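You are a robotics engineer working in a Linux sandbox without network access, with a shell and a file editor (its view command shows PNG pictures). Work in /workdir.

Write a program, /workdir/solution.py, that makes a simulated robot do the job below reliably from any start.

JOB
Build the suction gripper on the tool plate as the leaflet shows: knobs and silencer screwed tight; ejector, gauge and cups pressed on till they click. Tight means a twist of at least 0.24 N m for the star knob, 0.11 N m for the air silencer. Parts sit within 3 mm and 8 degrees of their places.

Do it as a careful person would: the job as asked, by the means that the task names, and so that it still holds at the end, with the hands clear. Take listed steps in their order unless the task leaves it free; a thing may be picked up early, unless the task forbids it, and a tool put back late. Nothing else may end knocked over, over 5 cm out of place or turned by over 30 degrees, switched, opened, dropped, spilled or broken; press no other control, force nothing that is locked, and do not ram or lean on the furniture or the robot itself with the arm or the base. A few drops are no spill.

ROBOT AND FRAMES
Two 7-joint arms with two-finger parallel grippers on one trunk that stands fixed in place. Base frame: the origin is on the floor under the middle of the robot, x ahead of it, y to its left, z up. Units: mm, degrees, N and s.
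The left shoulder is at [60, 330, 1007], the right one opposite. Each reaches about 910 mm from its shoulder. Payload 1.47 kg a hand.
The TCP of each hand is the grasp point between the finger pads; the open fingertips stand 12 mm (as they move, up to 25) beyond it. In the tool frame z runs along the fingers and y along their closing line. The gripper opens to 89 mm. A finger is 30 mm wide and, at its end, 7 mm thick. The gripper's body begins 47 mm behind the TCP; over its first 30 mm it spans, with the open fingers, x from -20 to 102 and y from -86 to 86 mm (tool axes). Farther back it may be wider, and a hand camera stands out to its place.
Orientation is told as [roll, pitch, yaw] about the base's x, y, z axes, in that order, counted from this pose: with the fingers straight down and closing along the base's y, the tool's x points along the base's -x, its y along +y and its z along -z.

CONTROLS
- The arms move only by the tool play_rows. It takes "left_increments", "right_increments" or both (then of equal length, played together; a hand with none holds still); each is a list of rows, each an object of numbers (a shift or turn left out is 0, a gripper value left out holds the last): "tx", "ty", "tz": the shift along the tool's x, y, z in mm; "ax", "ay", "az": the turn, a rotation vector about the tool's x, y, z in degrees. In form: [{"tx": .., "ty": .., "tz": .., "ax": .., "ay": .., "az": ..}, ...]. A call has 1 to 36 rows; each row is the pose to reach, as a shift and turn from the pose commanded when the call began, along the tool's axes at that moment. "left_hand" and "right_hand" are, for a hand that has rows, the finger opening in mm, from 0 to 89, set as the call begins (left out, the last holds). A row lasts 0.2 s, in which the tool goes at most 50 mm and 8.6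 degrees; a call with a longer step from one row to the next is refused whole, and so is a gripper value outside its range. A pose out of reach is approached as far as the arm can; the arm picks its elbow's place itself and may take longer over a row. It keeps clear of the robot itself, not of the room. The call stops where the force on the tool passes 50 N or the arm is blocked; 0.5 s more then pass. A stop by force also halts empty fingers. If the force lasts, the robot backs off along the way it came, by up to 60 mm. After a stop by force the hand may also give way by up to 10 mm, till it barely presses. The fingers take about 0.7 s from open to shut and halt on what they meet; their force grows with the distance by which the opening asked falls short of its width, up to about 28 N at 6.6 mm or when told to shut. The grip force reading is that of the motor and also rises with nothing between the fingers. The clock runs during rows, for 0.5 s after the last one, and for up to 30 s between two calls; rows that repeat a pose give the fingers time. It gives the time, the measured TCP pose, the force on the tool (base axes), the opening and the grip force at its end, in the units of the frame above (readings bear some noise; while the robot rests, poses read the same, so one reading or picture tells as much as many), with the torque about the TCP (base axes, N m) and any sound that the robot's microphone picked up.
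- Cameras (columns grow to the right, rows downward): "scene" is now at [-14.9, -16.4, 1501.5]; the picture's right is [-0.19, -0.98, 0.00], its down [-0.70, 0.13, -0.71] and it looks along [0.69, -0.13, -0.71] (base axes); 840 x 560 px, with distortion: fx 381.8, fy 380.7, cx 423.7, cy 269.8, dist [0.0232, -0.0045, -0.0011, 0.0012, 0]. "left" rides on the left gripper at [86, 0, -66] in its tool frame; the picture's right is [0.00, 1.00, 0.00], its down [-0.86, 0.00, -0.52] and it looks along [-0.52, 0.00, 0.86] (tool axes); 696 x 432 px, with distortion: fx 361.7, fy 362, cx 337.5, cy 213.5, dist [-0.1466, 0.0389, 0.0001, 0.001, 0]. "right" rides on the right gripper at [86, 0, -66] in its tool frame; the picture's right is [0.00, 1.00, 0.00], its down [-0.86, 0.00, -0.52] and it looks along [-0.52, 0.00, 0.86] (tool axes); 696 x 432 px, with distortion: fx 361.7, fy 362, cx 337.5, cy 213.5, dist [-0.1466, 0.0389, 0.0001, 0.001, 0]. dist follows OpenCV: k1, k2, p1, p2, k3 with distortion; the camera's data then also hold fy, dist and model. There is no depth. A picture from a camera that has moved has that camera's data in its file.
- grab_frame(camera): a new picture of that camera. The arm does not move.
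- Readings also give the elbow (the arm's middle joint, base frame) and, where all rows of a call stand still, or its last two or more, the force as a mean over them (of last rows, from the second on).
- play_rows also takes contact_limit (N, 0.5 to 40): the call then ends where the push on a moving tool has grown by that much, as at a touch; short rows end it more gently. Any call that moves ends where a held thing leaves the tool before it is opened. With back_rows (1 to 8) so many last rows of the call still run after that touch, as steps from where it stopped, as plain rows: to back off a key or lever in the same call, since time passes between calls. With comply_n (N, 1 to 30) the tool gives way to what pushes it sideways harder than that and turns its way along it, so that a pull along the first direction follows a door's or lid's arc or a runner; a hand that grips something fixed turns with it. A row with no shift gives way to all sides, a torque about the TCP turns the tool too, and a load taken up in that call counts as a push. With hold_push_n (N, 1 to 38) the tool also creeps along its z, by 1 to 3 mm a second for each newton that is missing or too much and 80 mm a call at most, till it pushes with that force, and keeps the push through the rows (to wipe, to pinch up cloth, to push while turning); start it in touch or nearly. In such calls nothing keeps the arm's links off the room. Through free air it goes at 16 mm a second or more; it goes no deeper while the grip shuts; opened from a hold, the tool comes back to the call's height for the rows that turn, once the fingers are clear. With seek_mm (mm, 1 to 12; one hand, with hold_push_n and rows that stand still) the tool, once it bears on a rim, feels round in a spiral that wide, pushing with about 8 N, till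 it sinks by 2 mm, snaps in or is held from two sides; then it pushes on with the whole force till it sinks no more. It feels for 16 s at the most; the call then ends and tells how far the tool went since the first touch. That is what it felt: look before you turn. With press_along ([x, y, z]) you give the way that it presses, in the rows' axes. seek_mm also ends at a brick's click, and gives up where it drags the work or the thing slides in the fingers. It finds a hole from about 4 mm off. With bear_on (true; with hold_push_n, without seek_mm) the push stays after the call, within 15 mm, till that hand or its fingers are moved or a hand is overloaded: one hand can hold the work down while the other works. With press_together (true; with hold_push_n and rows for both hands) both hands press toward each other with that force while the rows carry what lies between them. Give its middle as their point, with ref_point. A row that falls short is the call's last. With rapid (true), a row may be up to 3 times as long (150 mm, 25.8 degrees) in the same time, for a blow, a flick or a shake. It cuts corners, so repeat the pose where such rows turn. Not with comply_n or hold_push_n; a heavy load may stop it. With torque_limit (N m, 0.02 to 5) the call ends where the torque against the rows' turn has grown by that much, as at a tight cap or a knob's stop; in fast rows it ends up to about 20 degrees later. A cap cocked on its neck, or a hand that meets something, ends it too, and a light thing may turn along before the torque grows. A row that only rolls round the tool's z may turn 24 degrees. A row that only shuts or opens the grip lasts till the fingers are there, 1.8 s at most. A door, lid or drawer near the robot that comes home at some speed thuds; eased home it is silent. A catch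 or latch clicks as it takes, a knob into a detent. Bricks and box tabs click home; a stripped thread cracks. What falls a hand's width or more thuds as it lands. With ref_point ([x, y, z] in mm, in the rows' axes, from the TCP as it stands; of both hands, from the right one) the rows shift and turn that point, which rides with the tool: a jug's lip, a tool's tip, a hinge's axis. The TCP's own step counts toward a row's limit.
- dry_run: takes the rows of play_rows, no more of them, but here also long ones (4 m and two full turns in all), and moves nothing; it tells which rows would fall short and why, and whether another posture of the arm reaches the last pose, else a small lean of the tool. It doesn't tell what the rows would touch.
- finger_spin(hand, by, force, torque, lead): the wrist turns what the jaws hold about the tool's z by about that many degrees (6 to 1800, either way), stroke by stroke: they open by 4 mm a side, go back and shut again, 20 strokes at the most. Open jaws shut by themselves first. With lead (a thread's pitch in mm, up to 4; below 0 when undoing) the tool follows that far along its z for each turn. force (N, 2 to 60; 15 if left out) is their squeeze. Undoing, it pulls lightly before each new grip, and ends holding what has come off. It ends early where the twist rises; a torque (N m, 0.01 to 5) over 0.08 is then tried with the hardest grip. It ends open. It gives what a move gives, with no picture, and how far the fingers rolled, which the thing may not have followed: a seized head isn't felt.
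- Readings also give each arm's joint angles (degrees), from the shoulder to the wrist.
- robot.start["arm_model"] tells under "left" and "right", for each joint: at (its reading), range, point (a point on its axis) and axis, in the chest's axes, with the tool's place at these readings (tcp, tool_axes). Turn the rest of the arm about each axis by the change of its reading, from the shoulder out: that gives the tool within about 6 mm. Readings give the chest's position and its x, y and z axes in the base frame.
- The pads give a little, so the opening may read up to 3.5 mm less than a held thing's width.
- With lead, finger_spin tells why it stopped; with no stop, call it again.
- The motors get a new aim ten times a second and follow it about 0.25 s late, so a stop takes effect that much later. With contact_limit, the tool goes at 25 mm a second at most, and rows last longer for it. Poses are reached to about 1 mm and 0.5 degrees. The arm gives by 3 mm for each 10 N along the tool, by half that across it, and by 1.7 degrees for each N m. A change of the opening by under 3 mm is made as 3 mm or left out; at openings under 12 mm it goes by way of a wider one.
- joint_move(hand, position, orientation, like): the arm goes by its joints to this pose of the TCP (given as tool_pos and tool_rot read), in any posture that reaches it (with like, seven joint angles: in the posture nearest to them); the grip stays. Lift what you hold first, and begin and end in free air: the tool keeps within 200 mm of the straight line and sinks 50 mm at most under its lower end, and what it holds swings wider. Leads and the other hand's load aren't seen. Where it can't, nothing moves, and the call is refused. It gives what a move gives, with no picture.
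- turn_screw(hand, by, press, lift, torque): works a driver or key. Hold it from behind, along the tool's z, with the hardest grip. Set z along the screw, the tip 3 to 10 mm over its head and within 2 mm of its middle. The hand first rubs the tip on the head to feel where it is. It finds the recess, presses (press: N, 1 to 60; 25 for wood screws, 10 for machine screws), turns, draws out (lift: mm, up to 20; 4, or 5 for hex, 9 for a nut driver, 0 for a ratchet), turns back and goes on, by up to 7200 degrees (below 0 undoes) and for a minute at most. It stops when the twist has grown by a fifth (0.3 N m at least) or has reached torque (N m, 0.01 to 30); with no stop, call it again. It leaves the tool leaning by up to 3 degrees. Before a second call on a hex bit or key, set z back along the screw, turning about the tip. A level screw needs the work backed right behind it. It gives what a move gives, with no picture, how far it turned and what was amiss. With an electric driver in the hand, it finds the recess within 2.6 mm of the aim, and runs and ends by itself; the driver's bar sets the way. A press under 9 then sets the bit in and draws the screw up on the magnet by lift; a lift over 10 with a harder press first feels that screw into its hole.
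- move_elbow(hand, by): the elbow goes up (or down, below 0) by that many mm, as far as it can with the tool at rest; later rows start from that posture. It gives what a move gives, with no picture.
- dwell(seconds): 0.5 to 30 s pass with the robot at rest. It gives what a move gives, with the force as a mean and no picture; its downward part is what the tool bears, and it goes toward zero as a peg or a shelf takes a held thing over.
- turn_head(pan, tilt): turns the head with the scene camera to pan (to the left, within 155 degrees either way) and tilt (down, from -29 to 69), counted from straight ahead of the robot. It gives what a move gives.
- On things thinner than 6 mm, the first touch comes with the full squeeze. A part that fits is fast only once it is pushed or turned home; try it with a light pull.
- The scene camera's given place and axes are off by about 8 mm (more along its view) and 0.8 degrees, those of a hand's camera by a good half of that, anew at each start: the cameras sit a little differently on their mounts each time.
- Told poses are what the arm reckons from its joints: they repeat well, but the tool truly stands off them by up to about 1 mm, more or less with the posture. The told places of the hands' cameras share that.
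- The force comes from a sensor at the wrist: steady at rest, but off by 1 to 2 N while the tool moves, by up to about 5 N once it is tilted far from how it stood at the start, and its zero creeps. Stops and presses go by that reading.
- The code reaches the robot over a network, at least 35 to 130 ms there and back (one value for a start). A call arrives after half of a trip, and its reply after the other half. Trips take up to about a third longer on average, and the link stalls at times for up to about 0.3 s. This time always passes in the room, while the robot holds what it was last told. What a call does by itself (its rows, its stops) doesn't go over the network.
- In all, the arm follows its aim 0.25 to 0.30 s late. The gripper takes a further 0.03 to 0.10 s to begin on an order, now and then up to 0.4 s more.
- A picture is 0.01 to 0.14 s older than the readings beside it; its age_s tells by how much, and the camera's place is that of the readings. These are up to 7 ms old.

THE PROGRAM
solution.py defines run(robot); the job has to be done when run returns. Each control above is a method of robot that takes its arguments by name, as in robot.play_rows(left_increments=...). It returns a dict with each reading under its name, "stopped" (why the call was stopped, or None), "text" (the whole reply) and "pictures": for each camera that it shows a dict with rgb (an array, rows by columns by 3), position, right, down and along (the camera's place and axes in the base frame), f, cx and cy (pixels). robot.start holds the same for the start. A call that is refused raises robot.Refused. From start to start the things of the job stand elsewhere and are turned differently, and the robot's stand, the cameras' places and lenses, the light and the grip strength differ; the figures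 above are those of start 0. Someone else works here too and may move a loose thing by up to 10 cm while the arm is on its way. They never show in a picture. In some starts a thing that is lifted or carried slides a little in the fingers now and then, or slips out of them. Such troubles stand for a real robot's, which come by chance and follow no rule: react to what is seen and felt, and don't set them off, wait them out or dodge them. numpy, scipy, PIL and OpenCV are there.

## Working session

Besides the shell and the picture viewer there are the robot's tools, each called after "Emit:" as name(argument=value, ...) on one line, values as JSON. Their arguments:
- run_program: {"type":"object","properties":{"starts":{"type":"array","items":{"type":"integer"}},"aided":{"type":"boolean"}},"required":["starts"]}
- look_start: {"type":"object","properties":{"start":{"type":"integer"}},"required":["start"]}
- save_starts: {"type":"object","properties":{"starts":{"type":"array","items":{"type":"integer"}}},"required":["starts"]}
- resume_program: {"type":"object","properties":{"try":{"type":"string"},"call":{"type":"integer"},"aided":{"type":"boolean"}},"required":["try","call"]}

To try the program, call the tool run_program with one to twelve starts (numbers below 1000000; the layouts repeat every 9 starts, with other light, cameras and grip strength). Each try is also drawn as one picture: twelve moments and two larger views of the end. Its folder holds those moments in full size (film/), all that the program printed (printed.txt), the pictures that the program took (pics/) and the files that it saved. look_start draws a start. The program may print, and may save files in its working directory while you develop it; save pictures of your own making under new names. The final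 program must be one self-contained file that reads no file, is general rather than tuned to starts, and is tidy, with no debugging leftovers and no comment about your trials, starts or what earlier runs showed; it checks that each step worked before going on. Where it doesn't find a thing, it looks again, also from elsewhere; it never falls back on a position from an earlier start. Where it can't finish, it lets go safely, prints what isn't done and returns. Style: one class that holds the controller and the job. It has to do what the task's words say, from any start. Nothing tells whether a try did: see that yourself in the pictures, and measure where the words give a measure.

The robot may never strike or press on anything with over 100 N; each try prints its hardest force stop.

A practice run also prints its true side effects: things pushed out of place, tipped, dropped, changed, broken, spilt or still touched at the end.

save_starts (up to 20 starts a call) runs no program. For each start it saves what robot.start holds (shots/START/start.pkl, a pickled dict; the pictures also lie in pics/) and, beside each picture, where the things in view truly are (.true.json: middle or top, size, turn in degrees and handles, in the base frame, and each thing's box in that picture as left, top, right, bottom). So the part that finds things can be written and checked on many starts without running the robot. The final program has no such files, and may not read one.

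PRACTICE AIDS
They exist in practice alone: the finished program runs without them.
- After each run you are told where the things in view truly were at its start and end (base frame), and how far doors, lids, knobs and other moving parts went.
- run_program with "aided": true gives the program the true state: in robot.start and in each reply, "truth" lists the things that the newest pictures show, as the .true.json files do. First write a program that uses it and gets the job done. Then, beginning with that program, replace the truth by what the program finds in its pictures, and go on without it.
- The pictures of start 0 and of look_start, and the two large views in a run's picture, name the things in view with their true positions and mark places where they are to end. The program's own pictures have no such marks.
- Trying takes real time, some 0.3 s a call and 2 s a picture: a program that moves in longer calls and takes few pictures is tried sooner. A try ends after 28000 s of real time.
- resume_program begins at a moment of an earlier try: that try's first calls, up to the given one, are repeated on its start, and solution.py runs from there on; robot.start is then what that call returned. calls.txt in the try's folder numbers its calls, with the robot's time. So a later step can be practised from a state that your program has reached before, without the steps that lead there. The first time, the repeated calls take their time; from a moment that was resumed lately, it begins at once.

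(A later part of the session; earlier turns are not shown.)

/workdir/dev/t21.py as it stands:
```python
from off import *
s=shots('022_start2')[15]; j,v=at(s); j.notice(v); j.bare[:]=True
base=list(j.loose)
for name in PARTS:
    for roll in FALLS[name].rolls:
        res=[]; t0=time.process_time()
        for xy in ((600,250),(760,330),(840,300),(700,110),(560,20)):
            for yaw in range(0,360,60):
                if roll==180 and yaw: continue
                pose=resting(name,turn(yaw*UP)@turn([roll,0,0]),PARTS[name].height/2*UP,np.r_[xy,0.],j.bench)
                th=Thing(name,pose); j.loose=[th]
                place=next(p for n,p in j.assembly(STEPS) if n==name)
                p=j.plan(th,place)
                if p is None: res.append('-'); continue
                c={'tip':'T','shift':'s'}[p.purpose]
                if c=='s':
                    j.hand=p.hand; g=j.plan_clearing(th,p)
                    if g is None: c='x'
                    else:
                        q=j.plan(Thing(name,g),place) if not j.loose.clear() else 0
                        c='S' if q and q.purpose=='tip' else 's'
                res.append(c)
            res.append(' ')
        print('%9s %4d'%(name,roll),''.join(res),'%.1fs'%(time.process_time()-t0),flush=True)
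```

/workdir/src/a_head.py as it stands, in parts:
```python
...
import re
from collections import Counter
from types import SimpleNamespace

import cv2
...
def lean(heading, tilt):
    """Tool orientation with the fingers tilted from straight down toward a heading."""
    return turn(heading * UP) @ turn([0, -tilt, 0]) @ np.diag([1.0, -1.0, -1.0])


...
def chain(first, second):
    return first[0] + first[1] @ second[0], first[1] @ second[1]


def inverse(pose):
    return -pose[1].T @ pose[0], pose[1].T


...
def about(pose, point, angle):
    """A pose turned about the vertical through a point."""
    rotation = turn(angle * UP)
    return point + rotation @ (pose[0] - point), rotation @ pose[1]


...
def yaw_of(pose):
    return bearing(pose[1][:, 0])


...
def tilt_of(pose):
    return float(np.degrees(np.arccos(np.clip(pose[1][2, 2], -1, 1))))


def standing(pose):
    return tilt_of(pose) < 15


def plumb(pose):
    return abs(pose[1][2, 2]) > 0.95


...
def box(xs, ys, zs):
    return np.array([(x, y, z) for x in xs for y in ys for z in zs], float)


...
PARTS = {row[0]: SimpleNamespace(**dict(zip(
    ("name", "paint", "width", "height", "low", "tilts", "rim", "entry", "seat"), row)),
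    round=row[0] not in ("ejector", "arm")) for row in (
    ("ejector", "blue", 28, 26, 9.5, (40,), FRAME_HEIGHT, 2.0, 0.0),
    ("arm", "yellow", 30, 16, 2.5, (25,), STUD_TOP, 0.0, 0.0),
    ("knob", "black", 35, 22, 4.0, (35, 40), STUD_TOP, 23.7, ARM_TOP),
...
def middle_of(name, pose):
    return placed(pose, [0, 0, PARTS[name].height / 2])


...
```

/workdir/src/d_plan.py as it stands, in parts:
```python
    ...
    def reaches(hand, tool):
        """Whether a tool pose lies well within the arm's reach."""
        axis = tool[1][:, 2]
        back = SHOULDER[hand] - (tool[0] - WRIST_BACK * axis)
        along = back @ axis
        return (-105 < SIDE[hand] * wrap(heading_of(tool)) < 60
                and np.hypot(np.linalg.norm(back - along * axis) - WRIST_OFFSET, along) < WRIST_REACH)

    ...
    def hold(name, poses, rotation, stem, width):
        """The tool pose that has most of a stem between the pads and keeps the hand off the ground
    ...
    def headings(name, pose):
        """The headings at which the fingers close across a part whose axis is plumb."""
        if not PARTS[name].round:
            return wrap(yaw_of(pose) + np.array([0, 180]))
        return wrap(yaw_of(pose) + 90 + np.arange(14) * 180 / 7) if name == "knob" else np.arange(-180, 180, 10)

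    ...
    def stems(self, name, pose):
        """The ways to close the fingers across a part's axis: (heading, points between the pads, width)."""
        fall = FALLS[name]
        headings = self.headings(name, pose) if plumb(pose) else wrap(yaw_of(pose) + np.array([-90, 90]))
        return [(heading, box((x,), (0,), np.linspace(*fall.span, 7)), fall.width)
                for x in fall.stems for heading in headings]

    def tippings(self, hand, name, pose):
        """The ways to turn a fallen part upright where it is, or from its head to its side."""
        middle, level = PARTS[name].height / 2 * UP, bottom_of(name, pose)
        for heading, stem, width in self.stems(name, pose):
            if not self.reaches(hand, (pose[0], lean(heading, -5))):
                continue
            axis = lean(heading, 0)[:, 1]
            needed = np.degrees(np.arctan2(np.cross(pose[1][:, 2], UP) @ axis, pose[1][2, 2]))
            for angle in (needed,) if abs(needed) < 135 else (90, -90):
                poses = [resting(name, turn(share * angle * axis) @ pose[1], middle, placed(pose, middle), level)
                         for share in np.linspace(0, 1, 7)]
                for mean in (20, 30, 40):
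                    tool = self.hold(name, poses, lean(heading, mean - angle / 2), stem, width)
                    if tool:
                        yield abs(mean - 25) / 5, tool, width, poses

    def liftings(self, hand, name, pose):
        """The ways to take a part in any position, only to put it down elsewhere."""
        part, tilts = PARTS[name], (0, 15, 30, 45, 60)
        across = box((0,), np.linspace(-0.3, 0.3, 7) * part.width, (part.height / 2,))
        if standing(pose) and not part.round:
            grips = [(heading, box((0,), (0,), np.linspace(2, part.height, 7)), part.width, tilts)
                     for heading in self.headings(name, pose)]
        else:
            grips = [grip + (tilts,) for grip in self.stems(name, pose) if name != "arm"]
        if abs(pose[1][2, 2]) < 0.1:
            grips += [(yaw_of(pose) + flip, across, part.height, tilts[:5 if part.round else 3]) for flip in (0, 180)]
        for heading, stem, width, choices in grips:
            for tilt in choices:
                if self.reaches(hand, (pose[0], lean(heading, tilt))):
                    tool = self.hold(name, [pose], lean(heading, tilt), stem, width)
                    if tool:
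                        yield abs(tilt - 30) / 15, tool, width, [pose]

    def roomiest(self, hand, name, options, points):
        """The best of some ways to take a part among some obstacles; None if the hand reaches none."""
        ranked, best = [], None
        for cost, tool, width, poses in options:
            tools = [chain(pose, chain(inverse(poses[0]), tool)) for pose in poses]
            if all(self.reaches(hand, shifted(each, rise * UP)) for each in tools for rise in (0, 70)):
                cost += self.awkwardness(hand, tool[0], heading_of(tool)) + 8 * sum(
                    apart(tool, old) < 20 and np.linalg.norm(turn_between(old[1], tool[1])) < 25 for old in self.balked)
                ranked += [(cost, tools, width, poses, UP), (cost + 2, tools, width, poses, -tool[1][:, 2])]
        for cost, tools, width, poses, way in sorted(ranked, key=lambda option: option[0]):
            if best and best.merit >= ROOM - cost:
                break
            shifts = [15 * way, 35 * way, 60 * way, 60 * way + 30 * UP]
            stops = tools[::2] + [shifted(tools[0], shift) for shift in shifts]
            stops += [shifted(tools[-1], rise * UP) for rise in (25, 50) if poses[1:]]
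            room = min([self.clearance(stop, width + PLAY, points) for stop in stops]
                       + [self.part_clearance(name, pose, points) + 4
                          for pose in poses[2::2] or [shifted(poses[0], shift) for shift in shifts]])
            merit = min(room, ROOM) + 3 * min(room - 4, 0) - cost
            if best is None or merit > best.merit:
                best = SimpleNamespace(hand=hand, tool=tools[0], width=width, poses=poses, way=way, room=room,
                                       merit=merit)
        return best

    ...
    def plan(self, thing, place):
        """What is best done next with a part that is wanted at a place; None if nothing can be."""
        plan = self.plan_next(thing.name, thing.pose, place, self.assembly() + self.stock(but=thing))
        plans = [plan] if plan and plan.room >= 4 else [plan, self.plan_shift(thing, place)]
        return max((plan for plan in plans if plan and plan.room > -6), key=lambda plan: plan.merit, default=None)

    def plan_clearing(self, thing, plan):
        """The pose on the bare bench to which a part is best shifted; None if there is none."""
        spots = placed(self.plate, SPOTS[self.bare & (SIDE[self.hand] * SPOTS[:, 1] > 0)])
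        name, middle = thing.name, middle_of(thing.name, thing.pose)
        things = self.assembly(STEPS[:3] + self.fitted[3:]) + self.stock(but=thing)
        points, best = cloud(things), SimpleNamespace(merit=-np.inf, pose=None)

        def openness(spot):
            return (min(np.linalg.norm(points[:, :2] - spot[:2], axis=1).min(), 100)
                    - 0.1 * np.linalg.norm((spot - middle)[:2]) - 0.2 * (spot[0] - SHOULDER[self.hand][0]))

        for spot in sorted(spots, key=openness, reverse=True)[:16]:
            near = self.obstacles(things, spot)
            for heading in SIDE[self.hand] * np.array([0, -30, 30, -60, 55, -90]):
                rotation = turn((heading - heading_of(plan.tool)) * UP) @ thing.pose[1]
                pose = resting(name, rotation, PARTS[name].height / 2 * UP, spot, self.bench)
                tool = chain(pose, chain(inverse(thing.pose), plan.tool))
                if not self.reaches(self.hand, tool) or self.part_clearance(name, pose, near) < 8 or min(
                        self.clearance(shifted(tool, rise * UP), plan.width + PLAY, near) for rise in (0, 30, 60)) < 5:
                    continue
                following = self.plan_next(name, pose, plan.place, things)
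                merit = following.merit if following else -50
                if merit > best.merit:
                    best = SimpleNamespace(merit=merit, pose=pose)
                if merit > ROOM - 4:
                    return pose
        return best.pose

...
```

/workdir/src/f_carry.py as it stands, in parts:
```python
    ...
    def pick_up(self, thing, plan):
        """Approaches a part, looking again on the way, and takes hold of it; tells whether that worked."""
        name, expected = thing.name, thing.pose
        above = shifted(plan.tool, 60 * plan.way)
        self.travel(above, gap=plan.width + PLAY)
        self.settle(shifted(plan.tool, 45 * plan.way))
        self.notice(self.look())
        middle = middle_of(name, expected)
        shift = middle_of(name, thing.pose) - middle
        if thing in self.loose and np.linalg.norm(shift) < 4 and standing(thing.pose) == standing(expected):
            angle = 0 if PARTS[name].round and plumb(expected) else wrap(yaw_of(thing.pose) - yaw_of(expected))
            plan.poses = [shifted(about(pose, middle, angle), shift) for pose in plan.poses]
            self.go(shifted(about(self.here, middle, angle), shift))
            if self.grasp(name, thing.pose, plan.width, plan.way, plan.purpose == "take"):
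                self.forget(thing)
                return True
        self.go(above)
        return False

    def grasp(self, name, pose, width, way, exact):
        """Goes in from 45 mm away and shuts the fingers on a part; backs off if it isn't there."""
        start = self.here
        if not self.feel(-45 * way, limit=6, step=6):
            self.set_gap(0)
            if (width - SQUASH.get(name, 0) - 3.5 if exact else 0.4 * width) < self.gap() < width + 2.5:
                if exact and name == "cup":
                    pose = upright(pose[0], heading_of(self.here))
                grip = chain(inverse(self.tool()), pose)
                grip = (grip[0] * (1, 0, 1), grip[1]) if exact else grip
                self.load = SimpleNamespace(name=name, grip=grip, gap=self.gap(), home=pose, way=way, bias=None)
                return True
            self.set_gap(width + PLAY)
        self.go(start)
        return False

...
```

```bash
cd /workdir; python3 - <<'EOF'
def sub(f,a,b):
    s=open(f).read(); assert s.count(a)==1,(f,a,s.count(a)); open(f,'w').write(s.replace(a,b))
D='src/d_plan.py';F='src/f_carry.py'
s=open(D).read()
a=s.index('    def liftings('); b=s.index('    def roomiest')
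s=s[:a]+'''    def liftings(self, hand, name, pose):
        """The ways to take a part in any position, only to put it down elsewhere.

        The fingers may also come askew and turn the part square as they shut.
        """
        part, tilts = PARTS[name], (0, 15, 30, 45, 60)
        across = box((0,), np.linspace(-0.3, 0.3, 7) * part.width, (part.height / 2,))
        if standing(pose) and not part.round:
            grips = [(heading, box((0,), (0,), np.linspace(2, part.height, 7)), part.width)
                     for heading in self.headings(name, pose)]
        else:
            grips = self.stems(name, pose) if part.round else []
        if round(tilt_of(pose)) == 90:
            grips += [(yaw_of(pose) + flip, across, part.height) for flip in (0, 180)]
        for skew in (0,) if part.round and plumb(pose) else (0, 20, -20, 40, -40):
            square = about(pose, middle_of(name, pose), skew)
            for (heading, stem, width), tilt in product(grips, tilts[:4 if name == "arm" else 5]):
                if self.reaches(hand, (pose[0], lean(heading + skew, tilt))):
                    tool = self.hold(name, [square], lean(heading + skew, tilt), stem, width)
                    if tool:
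                        yield abs(tilt - 30) / 15 + abs(skew) / 4, tool, min(width + 0.8 * abs(skew), 80), [square]

'''+s[b:]
open(D,'w').write(s)
sub(D,'''            for angle in (needed,) if abs(needed) < 135 else (90, -90):''','''            for angle in (needed,) if abs(needed) < 135 and name not in ("bush", "spring") else (90, -90):''')
sub(D,'''        name, middle = thing.name, middle_of(thing.name, thing.pose)
''','''        name, held, middle = thing.name, plan.poses[0], middle_of(thing.name, thing.pose)
''')
sub(D,'@ thing.pose[1]\n','@ held[1]\n')
sub(D,'chain(inverse(thing.pose), plan.tool)','chain(inverse(held), plan.tool)')
sub(F,'''            if self.grasp(name, thing.pose, plan.width, plan.way, plan.purpose == "take"):''','''            exact = plan.purpose == "take"
            if self.grasp(name, thing.pose if exact else plan.poses[0], plan.width, plan.way, exact):''')
sub(F,'0.4 * width','0.3 * width')
sub('src/a_head.py','from collections import Counter\n','from collections import Counter\nfrom itertools import product\n')
EOF
cd dev; sed -i 's/for roll in FALLS\[name\].rolls:/for roll in FALLS[name].rolls+(0,):/; s/if roll==180 and yaw: continue/if roll%180==0 and yaw and PARTS[name].round and (name!="gauge" or roll): continue/; s/{.tip.:.T.,/{"take":"K","tip":"T",/; s/q.purpose==.tip./q.purpose!="shift"/' t21.py; timeout 570 python3 t21.py
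```

```text
  ejector   90 TTTTTT SSSSSS SSSSSS SSSSSS TSSTTT  1.4s
  ejector  -90 TTTTTT SSSSSS SSSSSS TSSSSS TTTSST  1.5s
  ejector    0 KSsssK KSsssK KSsssS KsssSK KSsssK  2.3s
      arm   90 TTTTTT SSSSSS SSSSSS SSSTSS STTSTT  1.8s
      arm  -90 TTTTTT SSSSSS SSSSSS TSSSSS STTSTT  1.8s
      arm    0 KSKKSK KSKKSK KSSKSS KSSKSS SSKSSK  0.9s
     knob   46 TTTTTT SSSSSS SSSSSS TTSTSS TTTTTT  1.0s
     knob   90 TTTTTT SSSSSS SSSSSS SSSSSS TSSTSS  1.8s
     knob  180 T S S S T  1.1s
     knob    0 K K K K K  0.0s
 silencer   90 TTTTTT SSSSSS SSSSSS SSSSSS TSTTSS  1.7s
 silencer  180 T S S S T  2.1s
 silencer    0 K K K K K  0.0s
    gauge   50 TTTTTT SSSSSS SSSSSS TTSTSS TTTTTT  0.9s
    gauge   90 TTTTTT SSSSSS SSSSSS SSSSSS TSSTSS  1.6s
    gauge  180 T S S S T  2.0s
    gauge    0 KSKKKK KSKKKK KSSKKK SSKKKK KSKKKK  0.8s
     bush   90 TTTTTT SSSSSS SSSSSS SSSSSS TSTTST  2.0s
     bush    0 K K K K K  0.1s
   spring   90 TTTTTT SSSSSS SSSSSS SSSSSS TSTTST  2.1s
   spring    0 K K K K K  0.1s
      cup   62 TTTTTT SSSSSS SSSSSS TTSTSS TTTTTT  1.0s
      cup   87 TTTTTT SSSSSS SSSSSS TSSTSS TTTTTT  1.2s
      cup  180 T S S S T  2.2s
      cup    0 K K K K K  0.1s
```

```bash
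cd /workdir && ls . src dev && wc -l src/* && cat dev/mk.sh && cat src/a_head.py src/b_motion.py
```

```text
.:
dev
pics
runs
shots
solution.py
src
src_v0
src_v1
start0

dev:
ba.py
ba1.py
ba2.py
base.py
cal.pkl
col.py
e1.py
e2.py
e3.py
e4.py
full.py
geo.py
lint.py
m2.py
mk.sh
mont.py
off.py
res.sh
resume.py
t1.py
t10.py
t11.py
t12.py
t13.py
t14.py
t15.py
t16.py
t17.py
t18.py
t19.py
t2.py
t20.py
t21.py
t3.py
t4.py
t5.py
t6.py
t7.py
t8.py
t9.py
v.py
x1.py
x2.py
x3.py
x4.py
x5.py
x6.py
x7.py
x8.py
x_common.py
x_log.py

src:
a_head.py
b_motion.py
c_vision.py
d_plan.py
e_find.py
f_carry.py
g_join.py
z_run.py
  299 src/a_head.py
  192 src/b_motion.py
  351 src/c_vision.py
  258 src/d_plan.py
  120 src/e_find.py
  144 src/f_carry.py
  228 src/g_join.py
    4 src/z_run.py
 1596 total
cd /workdir; cat src/[a-z]_*.py > /tmp/s.py; python3 dev/lint.py /tmp/s.py
if [ "$1" = clean ]; then cp /tmp/s.py solution.py; else cat src/[a-y]_*.py dev/x_log.py dev/$1.py > solution.py; fi
"""Builds the suction gripper on the tool plate, step by step as its leaflet shows.

Both hands work leaning outward with their cameras on top: that gives the reach for the far
side of the plate, and the cameras then look almost straight down.  Things are found by colour
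and measured by fitting the edges of a small solid model to the picture.
Units are mm, degrees, N and N m.  A pose is a pair (position, rotation matrix).
"""
import re
from collections import Counter
from itertools import product
from types import SimpleNamespace

import cv2
import numpy as np
from scipy.ndimage import gaussian_filter, gaussian_filter1d, map_coordinates
from scipy.spatial import ConvexHull
from scipy.spatial.transform import Rotation

UP = np.array([0.0, 0.0, 1.0])


def turn(vector):
    return Rotation.from_rotvec(vector, degrees=True).as_matrix()


def turn_between(first, second):
    """Rotation vector that takes one orientation to another, in base axes."""
    return Rotation.from_matrix(second @ first.T).as_rotvec(degrees=True)


def lean(heading, tilt):
    """Tool orientation with the fingers tilted from straight down toward a heading."""
    return turn(heading * UP) @ turn([0, -tilt, 0]) @ np.diag([1.0, -1.0, -1.0])


def upright(position, yaw=0.0):
    return np.array(position, float), turn(yaw * UP)


def chain(first, second):
    return first[0] + first[1] @ second[0], first[1] @ second[1]


def inverse(pose):
    return -pose[1].T @ pose[0], pose[1].T


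def shifted(pose, shift):
    return pose[0] + shift, pose[1]


def placed(pose, points):
    return np.asarray(points, float) @ pose[1].T + pose[0]


def about(pose, point, angle):
    """A pose turned about the vertical through a point."""
    rotation = turn(angle * UP)
    return point + rotation @ (pose[0] - point), rotation @ pose[1]


def at_height(pose, height):
    return np.r_[pose[0][:2], height], pose[1]


def apart(first, second):
    """The level distance between two poses."""
    return float(np.linalg.norm(first[0][:2] - second[0][:2]))


def bearing(vector):
    return float(np.degrees(np.arctan2(vector[1], vector[0])))


def yaw_of(pose):
    return bearing(pose[1][:, 0])


def heading_of(tool):
    return bearing(tool[1][:, 1]) + 90


def tilt_of(pose):
    return float(np.degrees(np.arccos(np.clip(pose[1][2, 2], -1, 1))))


def standing(pose):
    return tilt_of(pose) < 15


def plumb(pose):
    return abs(pose[1][2, 2]) > 0.95


def wrap(angle, period=360.0):
    return (angle + period / 2) % period - period / 2


def box(xs, ys, zs):
    return np.array([(x, y, z) for x in xs for y in ys for z in zs], float)


def rings(*profile, x=0.0, y=0.0):
    """Points on level circles, each given as (radius, height)."""
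    angle = np.radians(np.arange(0, 360, 7.5))
    return np.vstack([np.c_[x + r * np.cos(angle), y + r * np.sin(angle), np.full(48, float(z))]
                      for r, z in profile])


def lobe(index):
    """One of the seven lobes of the star knob."""
    angle = np.linspace(-1, 1, 9) * np.pi / 7
    radius = 17 + 1.85 * np.cos(7 * angle) + 0.15 * np.cos(14 * angle)
    angle = angle + index * 2 * np.pi / 7
    rim = np.vstack([np.c_[radius * np.cos(angle), radius * np.sin(angle)], [[0, 0]]])
    return np.vstack([np.c_[rim, np.full(10, z)] for z in (10, 19.5)])


def skeleton(pieces):
    """Points about 3 mm apart along all edges of some convex pieces."""
    points = []
    for piece in pieces:
        corners = piece[ConvexHull(piece, qhull_options="QJ").simplices]
        for first, second in zip(corners.reshape(-1, 3), np.roll(corners, 1, axis=1).reshape(-1, 3)):
            points.append(np.linspace(first, second, 2 + int(np.linalg.norm(second - first) / 3)))
    points = np.vstack(points)
    return points[np.unique(np.floor(points / 4), axis=0, return_index=True)[1]]


def fingertip(gap):
    """How far the fingertips stand beyond the TCP; they swing on 55 mm links."""
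    return 24.3 - 55 + np.sqrt(55 ** 2 - (gap / 2 - 9) ** 2)


# The parts' dimensions, from the middle of their undersides.
PLATE_HEIGHT, FRAME_HEIGHT = 45.0, 7.0
STUD_X, STUD_TOP, PIN_Y, PIN_TOP = 70.0, 26.0, 45.0, 12.0
ARM_TOP, ROD_X, NUT_TOP, ROD_TOP = 16.0, 97.0, 21.0, 75.0
EJECTOR_TOP, GAUGE_X, SILENCER_X = 26.0, -29.0, 25.0

# A model lists convex pieces: (points, paint, role).  The outline of a "body" or a "floor" shows
# where no other body covers it, a "mark" is a patch on a top face and a "sole" one on an underside,
# and a "screen" hides them all.
MODELS = {
    "plate": [(box((-86.8, 86.8), (-65, 65), (0,)), "light", "floor"),
              (box((-17.4, 17.4), (-48.3, 48.3), (0, FRAME_HEIGHT)), "dark", "body"),
              (box((-14, 14), (-63.1, -51), (0,)), "red", "floor")]
    + [(rings((4, 0), (4, top), x=x, y=y), None, "screen") for x in (-STUD_X, STUD_X)
       for y, top in ((-PIN_Y, PIN_TOP), (0, STUD_TOP), (PIN_Y, PIN_TOP))],
    "ejector": [(box((-44, 44), (-13.5, 13.5), (0.5, EJECTOR_TOP - 0.3)), "vivid", "body"),
                (box((37, 45), (-14, 14), (8, EJECTOR_TOP)), "red", "body"),
                (box((37, 45), (-14, 14), (EJECTOR_TOP,)), "red", "mark")]
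    + [piece for x, r, top in ((GAUGE_X, 3.4, 38), (SILENCER_X, 4.5, 34))
       for piece in ((rings((r, EJECTOR_TOP), (r, top), x=x), "yellow", "body"), (rings((r, top), x=x), "yellow", "mark"))],
    "arm": [(box((-115, 115), (-15, 15), (0, ARM_TOP)), "yellow", "body")]
    + [(rings((r, ARM_TOP), x=x), "dark", "mark") for x, r in ((-PIN_Y, 4.2), (0, 4.5), (PIN_Y, 4.2))]
    + [(rings(*profile, x=x), None, "screen") for x in (-ROD_X, ROD_X)
       for profile in (((9, ARM_TOP), (9, NUT_TOP)), ((4, NUT_TOP), (4, ROD_TOP)))],
    "knob": [(lobe(index), "black", "body") for index in range(7)]
    + [(rings((8.7, 0), (8.7, 8)), "black", "body"), (rings((13, 19.5), (13, 22)), None, "body"),
       (rings((4.2, 22)), "pit", "mark")],
    "silencer": [(rings((11.8, 39)), "light", "mark"), (rings((12.3, 0), (12.3, 38.5)), None, "body")],
    "gauge": [(rings((16.8, 26)), "light", "mark"), (rings((17.7, 10), (17.7, 25.5)), None, "body"),
              (rings((9.5, 0), (9.5, 10)), None, "body")],
    "bush": [(rings((9.5, 0), (9.5, 16)), "yellow", "body"), (rings((5.1, 16)), "pit", "mark")],
    "spring": [(rings((8, 1.5), (8, 24.5)), "green", "body")],
    "cup": [(rings((23.85, 39.5), (22, 29), (21, 20)), "black", "body"),
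            (rings((11, 0), (11, 15)), None, "body")],
}

# How the parts look when they have fallen over.
FALLEN_MODELS = {
    "ejector": MODELS["ejector"],
    "arm": MODELS["arm"][:1] + [(points, "odd", "body") for points, _, _ in MODELS["arm"][4:]],
    "knob": MODELS["knob"] + [(rings((4.6, 0)), "pit", "sole")],
    "silencer": [(rings((12.4, 0), (12.4, 10)), "yellow", "body"), (rings((12, 10), (12, 39)), "odd", "body"),
                 (rings((12.4, 0)), "yellow", "sole"), (rings((6, 0)), "pit", "sole")],
    "gauge": [(rings((9.9, 0), (9.9, 12)), "yellow", "body"), (rings((17.9, 12), (17.9, 25)), "odd", "body"),
              (rings((9.9, 0)), "yellow", "sole"), (rings((4.6, 0)), "pit", "sole"), (rings((16.8, 26)), "light", "mark")],
    "bush": MODELS["bush"] + [(rings((5.1, 0)), "pit", "sole")],
    "spring": [(rings((7.3, 0.5), (7.3, 25.5)), "green", "body")],
    "cup": [(rings(*profile), "black", "body") for profile in (
        ((24, 39.5), (16, 33)), ((16, 33), (22, 28), (16, 23)), ((16, 23), (21, 19), (15, 14.5)))]
    + [(rings((11, 0), (11, 14.5)), None, "body"), (rings((11, 0)), "bright", "sole")],
}

SOLIDS = {name: [points for points, _, role in model if role in ("body", "screen")] for name, model in MODELS.items()}
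SOLIDS["plate"] += [box((-87, 87), (-65, 65), (-12, 0)), rings((62, -PLATE_HEIGHT), (62, -12))]
SKELETONS = {name: skeleton(pieces) for name, pieces in SOLIDS.items()}

# For each kind of part: its colour seen from above; its width between
# the pads, its height, the height of the fingers' lowest corner on it and the hand's tilts to choose
# from; and the height of its underside over the plate where it lands on a rim,
# where it first stops when it has found its way, and where it is home.
PARTS = {row[0]: SimpleNamespace(**dict(zip(
    ("name", "paint", "width", "height", "low", "tilts", "rim", "entry", "seat"), row)),
    round=row[0] not in ("ejector", "arm")) for row in (
    ("ejector", "blue", 28, 26, 9.5, (40,), FRAME_HEIGHT, 2.0, 0.0),
    ("arm", "yellow", 30, 16, 2.5, (25,), STUD_TOP, 0.0, 0.0),
    ("knob", "black", 35, 22, 4.0, (35, 40), STUD_TOP, 23.7, ARM_TOP),
    ("silencer", "light", 24.5, 40, 12.0, (35, 45, 55), 34.0, 31.0, EJECTOR_TOP),
    ("gauge", "light", 35, 26, 6.0, (35, 45, 55), 38.0, 35.4, EJECTOR_TOP),
    ("bush", "yellow", 19, 16, 2.0, (40, 35, 45, 25), ROD_TOP, NUT_TOP, NUT_TOP),
    ("spring", "green", 17, 26, 4.0, (40, 35, 45, 25), ROD_TOP, 37.0, 37.0),
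    ("cup", "black", 45, 40, 14.0, (40, 35, 45, 25), ROD_TOP, 73.3, 63.0))}

# For each kind of part when it has fallen: the colour to look for, the rolls about its x at which
# it comes to rest, and the stems by which it is turned upright (their x, span in z and thickness).
FALLS = {row[0]: SimpleNamespace(**dict(zip(("paint", "rolls", "stems", "span", "width"), row[1:]))) for row in (
    ("ejector", "blue", (90, -90), (GAUGE_X,), (27, 38), 8),
    ("arm", "yellow", (90, -90), (-ROD_X, ROD_X), (28, 58), 8),
    ("knob", "black", (46, 90, 180), (0,), (9, 21), 35),
    ("silencer", "yellow", (90, 180), (0,), (5, 35), 24.5),
    ("gauge", "yellow", (50, 90, 180), (0,), (11, 25), 35),
    ("bush", "yellow", (90,), (0,), (1, 15), 19),
    ("spring", "green", (90,), (0,), (2, 24), 17),
    ("cup", "black", (62, 87, 180), (0,), (18, 40), 45))}

# For each thread: the strokes that it takes, the twist that ends a quick stroke, and the step
# and the twist with which it is then made tight.
THREADS = {"knob": SimpleNamespace(strokes=28, snug=0.2, step=6.0, firm=0.34),
           "silencer": SimpleNamespace(strokes=13, snug=0.15, step=3.0, firm=0.2)}
STROKE = 3 * 180 / 7    # leaves the star knob's lobes square to the fingers for the next stroke

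# The leaflet's steps: each part with its pose on the plate.
STEPS = [(name, upright([x, y, PARTS[name].seat], yaw)) for name, x, y, yaw in (
    [("ejector", 0, 0, -90)]
    + [(name, x, 0, -90) for name in ("arm", "knob") for x in (STUD_X, -STUD_X)]
    + [("silencer", 0, -SILENCER_X, 0), ("gauge", 0, -GAUGE_X, -135)]
    + [(name, x, y, 0) for name in ("bush", "spring", "cup") for x in (STUD_X, -STUD_X) for y in (ROD_X, -ROD_X)])]

# Offsets at which a part is tried when it lands on a rim.
SEARCH = [np.zeros(3)] + [turn(360 * k / count * UP) @ [radius, 0, 0]
                          for radius, count in ((1.6, 5), (3.0, 9)) for k in range(count)]

# Where the bench is looked over from: ahead, outward and up from the plate, inward heading and tilt.
NEAR_LOOKOUTS = [(ahead, 280, 200, 0, 33) for ahead in (50, -60, -170)]
FAR_LOOKOUTS = ([(ahead, outward, 200, 0, 33) for ahead, outward in ((-40, 60), (80, 180), (-170, 90), (-170, 450),
                                                                     (20, 450))]
                + [(-20, 200, 90, 70, 55), (-200, 40, 90, 0, 55), (60, 190, 110, 45, 55)])

# The spots on the bench, in the plate's frame, to which a part may be moved to make room round it.
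SPOTS = box(range(-170, 31, 20), np.r_[-470:-129:20, 130:471:20], (-PLATE_HEIGHT,))
LEAFLET_AHEAD = 125.0     # nothing is carried past the plate farther ahead than this, where the leaflet stands
SQUASH = {"cup": 10.0}    # how far a soft part gives in the grip

# How well a pixel matches a paint, from a picture in which the bench is (1, 1, 1),
# and the score above which it belongs to a patch of that paint.
PAINTS = {
    "light": (lambda r, g, b, grey: grey - 1 + (r + b) / 2 - g, 0.16),
    "dark": (lambda r, g, b, grey: 1 - grey, 0.42),
    "black": (lambda r, g, b, grey: 1 - grey - 3 * np.maximum(np.maximum(g, b) - r - 0.06, 0), 0.42),
    "pit": (lambda r, g, b, grey: -0.6 * np.log(grey + 0.05), None),
    "bright": (lambda r, g, b, grey: grey, None),
    "odd": (lambda r, g, b, grey: np.abs(grey - 1) + np.abs(r - g) + np.abs(b - g), None),
    "yellow": (lambda r, g, b, grey: (np.minimum(r, 1.25 * g) - b) / (grey + 0.3), 0.22),
    "green": (lambda r, g, b, grey: np.minimum(g - r, 2 * (g - b)) / (grey + 0.3), 0.17),
    "blue": (lambda r, g, b, grey: (b - r) / (grey + 0.3), 0.3),
    "red": (lambda r, g, b, grey: (r - g) / (grey + 0.3), 0.3),
    "vivid": (lambda r, g, b, grey: np.abs(b - r) / (grey + 0.3), None),
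}

HIDDEN = 0.45    # what a pixel that can't be seen counts for in a mask of one paint

SHOULDER = {"left": np.array([60.0, 330.0, 1007.0]), "right": np.array([60.0, -330.0, 1007.0])}
WRIST_BACK, WRIST_OFFSET, WRIST_REACH = 247.0, 76.0, 620.0
PLAY, ROOM = 9.0, 10.0    # the fingers' extra opening round a part; the clearance worth having
MARGIN = 12.0             # how far the hand and its load keep from things on their way
SIDE = {"left": 1, "right": -1}
NOMINAL_MOUNT = (np.array([86.0, 0.0, -66.0]), turn(90 * UP) @ turn([-31.12, 0, 0]))
ROW_KEYS = ("tx", "ty", "tz", "ax", "ay", "az")


def middle_of(name, pose):
    return placed(pose, [0, 0, PARTS[name].height / 2])


def bottom_of(name, pose):
    """The height of a part's lowest point."""
    return pose[0][2] if standing(pose) else min(placed(pose, points)[:, 2].min() for points in SOLIDS[name])


def resting(name, rotation, anchor, point, level):
    """The pose of a part that rests on a level with its own point anchor over a point."""
    pose = np.r_[point[:2] - (rotation @ anchor)[:2], 0], rotation
    return shifted(pose, (level - bottom_of(name, pose)) * UP)


def cloud(things):
    """Points on some things, given as (name, pose)."""
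    return np.vstack([placed(pose, SKELETONS[name]) for name, pose in things])


def hand_boxes(gap):
    """One finger and the hand's body, as boxes (lowest corner, highest corner) in the tool frame."""
    tip = fingertip(gap)
    return np.array([((-wide, gap / 2, tip - back), (wide, gap / 2 + thick, tip - front))
                     for wide, thick, front, back in ((15, 7, 0, 18), (15, 12, 18, 38), (17, 22, 38, 48), (18, 34, 48, 72))]
                    + [((-20, -gap / 2 - 42, -77), (102, gap / 2 + 42, -47)), ((-45, -60, -260), (105, 60, -77))])


class Thing:
    """A part that lies about."""

    def __init__(self, name, pose):
        self.name, self.pose = name, pose


class Trouble(Exception):
    """A step did not work out."""


class Impasse(Exception):
    """The job can't go on."""


class GripperBuilder:
    """Controls both arms and does the job."""

    def __init__(self, robot):
        self.robot = robot
        self.state = robot.start
        self.aim = {hand: self.tool(hand) for hand in SIDE}
        self.mount = {hand: NOMINAL_MOUNT for hand in SIDE}
        self.plates = {}                # the plate's pose as each hand's camera measures it
        self.hand = "right"             # the hand at work
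        self.load = None                # the part that it holds
        self.loose = []                 # the parts seen lying about
        self.fitted = []                # (name, pose on the plate) of the parts put on
        self.done = 0                   # the number of steps finished
        self.clue = None                # where a part was last let go of, lost or missed
        self.tumbled = set()            # the kinds of part of which one may have fallen over
        self.written_off = Counter()    # the parts that a full search has not found
        self.balked = []                # the tool poses at which taking a part has failed
        self.bare = np.zeros(len(SPOTS), bool)    # the spots where bare bench has been seen
        self.clicked, self.strokes = False, 0

    @property
    def plate(self):
        return self.plates[self.hand]

    @property
    def bench(self):
        return self.plate[0][2] - PLATE_HEIGHT

    def assembly(self, steps=None):
        """The plate and the parts put on so far, or in some steps, as (name, pose in the base frame)."""
        return [("plate", self.plate)] + [(name, chain(self.plate, pose)) for name, pose in steps or self.fitted]

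    def stock(self, but=None):
        """The loose parts, save one, as (name, pose)."""
        return [(thing.name, thing.pose) for thing in self.loose if thing is not but]

    # ---------------------------------------------------------------- moving

    def tool(self, hand=None):
        hand = hand or self.hand
        angles = Rotation.from_euler("xyz", self.state[hand + "_tool_rot"], degrees=True)
        return np.array(self.state[hand + "_tool_pos"], float), angles.as_matrix() @ np.diag([-1.0, 1.0, -1.0])

    def gap(self, hand=None):
        return float(self.state[(hand or self.hand) + "_finger_gap"])

    def force(self):
        return np.array(self.state[self.hand + "_ft_force"], float)

    def twist(self, point):
        """The torque on the tool about the vertical through a point."""
        return self.state[self.hand + "_wrist_torque"][2] + np.cross(self.tool()[0] - point, self.force())[2] / 1000

    @property
    def here(self):
        return self.aim[self.hand]

    @staticmethod
    def line(start, end, step=35.0, swing=7.0):
        """Poses from start to end, no more than step mm and swing degrees apart."""
        shift, rotation = end[0] - start[0], turn_between(start[1], end[1])
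        count = int(np.ceil(max(np.linalg.norm(shift) / step, np.linalg.norm(rotation) / swing, 1)))
        return [(start[0] + shift * k / count, turn(rotation * k / count) @ start[1]) for k in range(1, count + 1)]

    def play(self, paths, gap=None, **options):
        """Plays a list of tool poses for each hand in paths; returns why it stopped, or None."""
        count = max(len(path) for path in paths.values())
        paths = {hand: path + path[-1:] * (count - len(path)) for hand, path in paths.items()}
        for first in range(0, count, 36):
            order = dict(options)
            for hand, path in paths.items():
                steps = [chain(inverse(self.aim[hand]), pose) for pose in path[first:first + 36]]
                order[hand + "_increments"] = [
                    dict(zip(ROW_KEYS, np.r_[shift, turn_between(np.eye(3), rotation)].tolist()))
                    for shift, rotation in steps]
                if gap is not None:
                    order[hand + "_hand"] = float(gap)
            try:
                self.state = self.robot.play_rows(**order)
            except self.robot.Refused as refusal:
                raise Trouble(f"a move was refused ({refusal})") from refusal
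            self.clicked = self.clicked or bool(re.search("heard:.*(snap|click)", self.state["text"]))
            stopped = self.state["stopped"]
            for hand, path in paths.items():
                start, end, tool = self.aim[hand], path[first:first + 36][-1], self.tool(hand)
                way = end[0] - start[0]
                if stopped and "row's line" in stopped and np.allclose(start[1], end[1], atol=1e-3):
                    self.aim[hand] = shifted(start, way * (way @ (tool[0] - start[0])) / max(way @ way, 1e-9))
                else:
                    self.aim[hand] = tool if stopped else end
            if stopped and "left the tool" in stopped:
                raise self.slipped()
            if stopped:
                return stopped
        return None

    def slipped(self):
        """Takes note that the load has been lost; returns the trouble to raise."""
        self.tumbled |= {self.load.name} if self.load else set()
        self.load, self.clue = None, self.tool()[0]
        return Trouble("a part slipped out of the fingers")

    def go(self, *poses, gap=None, step=35.0, rest=1):
        """Goes through poses in straight lines, staying rest rows at each; nothing should stop it."""
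        path = [self.here]
        for pose in poses:
            path += self.line(path[-1], pose, step) + [pose] * rest
        stopped = self.play({self.hand: path[1:]}, gap)
        if stopped:
            raise Trouble("a move was " + stopped.split(";")[0])

    def feel(self, shift, limit=4.0, step=3.0):
        """Moves straight by a shift, or until it touches something; tells whether it did."""
        return bool(self.play({self.hand: self.line(self.here, shifted(self.here, shift), step)},
                              contact_limit=limit))

    def set_gap(self, gap):
        self.play({self.hand: [self.here] * 2}, gap)

    def settle(self, pose):
        """Goes to a pose in free air and works off what error is left."""
        self.go(pose, step=15)
        if np.linalg.norm(self.tool()[0] - pose[0]) > 2.5:
            self.aim[self.hand] = self.tool()
            self.go(pose)
        for _ in range(3):
            error, twist = pose[0] - self.tool()[0], turn_between(self.tool()[1], pose[1])
            if np.linalg.norm(error) < 0.35 and np.linalg.norm(twist) < 0.35:
                break
            if np.linalg.norm(error) > 4:
                raise Trouble("a pose is out of reach")
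            self.go((self.here[0] + 0.8 * error, turn(0.8 * twist) @ self.here[1]))

    def travel(self, *poses, gap=None, land=True):
        """Goes by way of some poses to the last one, or over it, as high as the things on the way ask for."""
        step = 20.0 if self.load else 35.0
        route = [at_height(self.here, 0)]
        for pose in poses:
            route += self.line(route[-1], at_height(pose, 0), step)
        points = cloud(self.assembly() + self.stock())
        heights = np.array([self.headroom(stop, max(self.gap(), gap or 0), points) for stop in route])
        heights[0], heights[-1] = max(heights[0], self.here[0][2]), max(heights[-1], poses[-1][0][2])
        rows = np.arange(len(route))
        heights = (heights - step * np.abs(rows - rows[:, None])).max(axis=1)
        heights = np.minimum(np.maximum.accumulate(heights), np.maximum.accumulate(heights[::-1])[::-1])
        route = [at_height(stop, height) for stop, height in zip(route, heights)]
        if (gap or 0) > self.gap() + 3 and heights[0] > self.here[0][2] + 5:
            self.go(route[0])
        end = poses[-1] if land else route[-1]
        self.go(route[0], *route, route[-1], end, end, gap=gap, step=1.5 * step, rest=0)

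    def take_posture(self):
        """Rolls both hands so that their cameras are on top, each the way that its wrist allows."""
        paths = {}
        for hand, side in SIDE.items():
            wrist = self.state[hand + "_joint angles"][6]
            half = lean(90 * side * np.sign(wrist), 0)
            middle = (np.array([480.0, 330.0 * side, 1030.0]), half)
            paths[hand] = self.line(self.aim[hand], middle) + self.line(middle, self.rest_pose(hand))
        self.play(paths, 89)

    @staticmethod
    def rest_pose(hand):
        return np.array([560.0, 350.0 * SIDE[hand], 1010.0]), lean(0, 31)

    def park(self):
        if self.hand in self.plates and np.linalg.norm(self.here[0] - self.rest_pose(self.hand)[0]) > 5:
            self.travel(self.rest_pose(self.hand))

    def use(self, hand):
        """Puts a hand to work, with the other one out of its way."""
        if hand != self.hand:
            self.park()
            self.hand = hand
```

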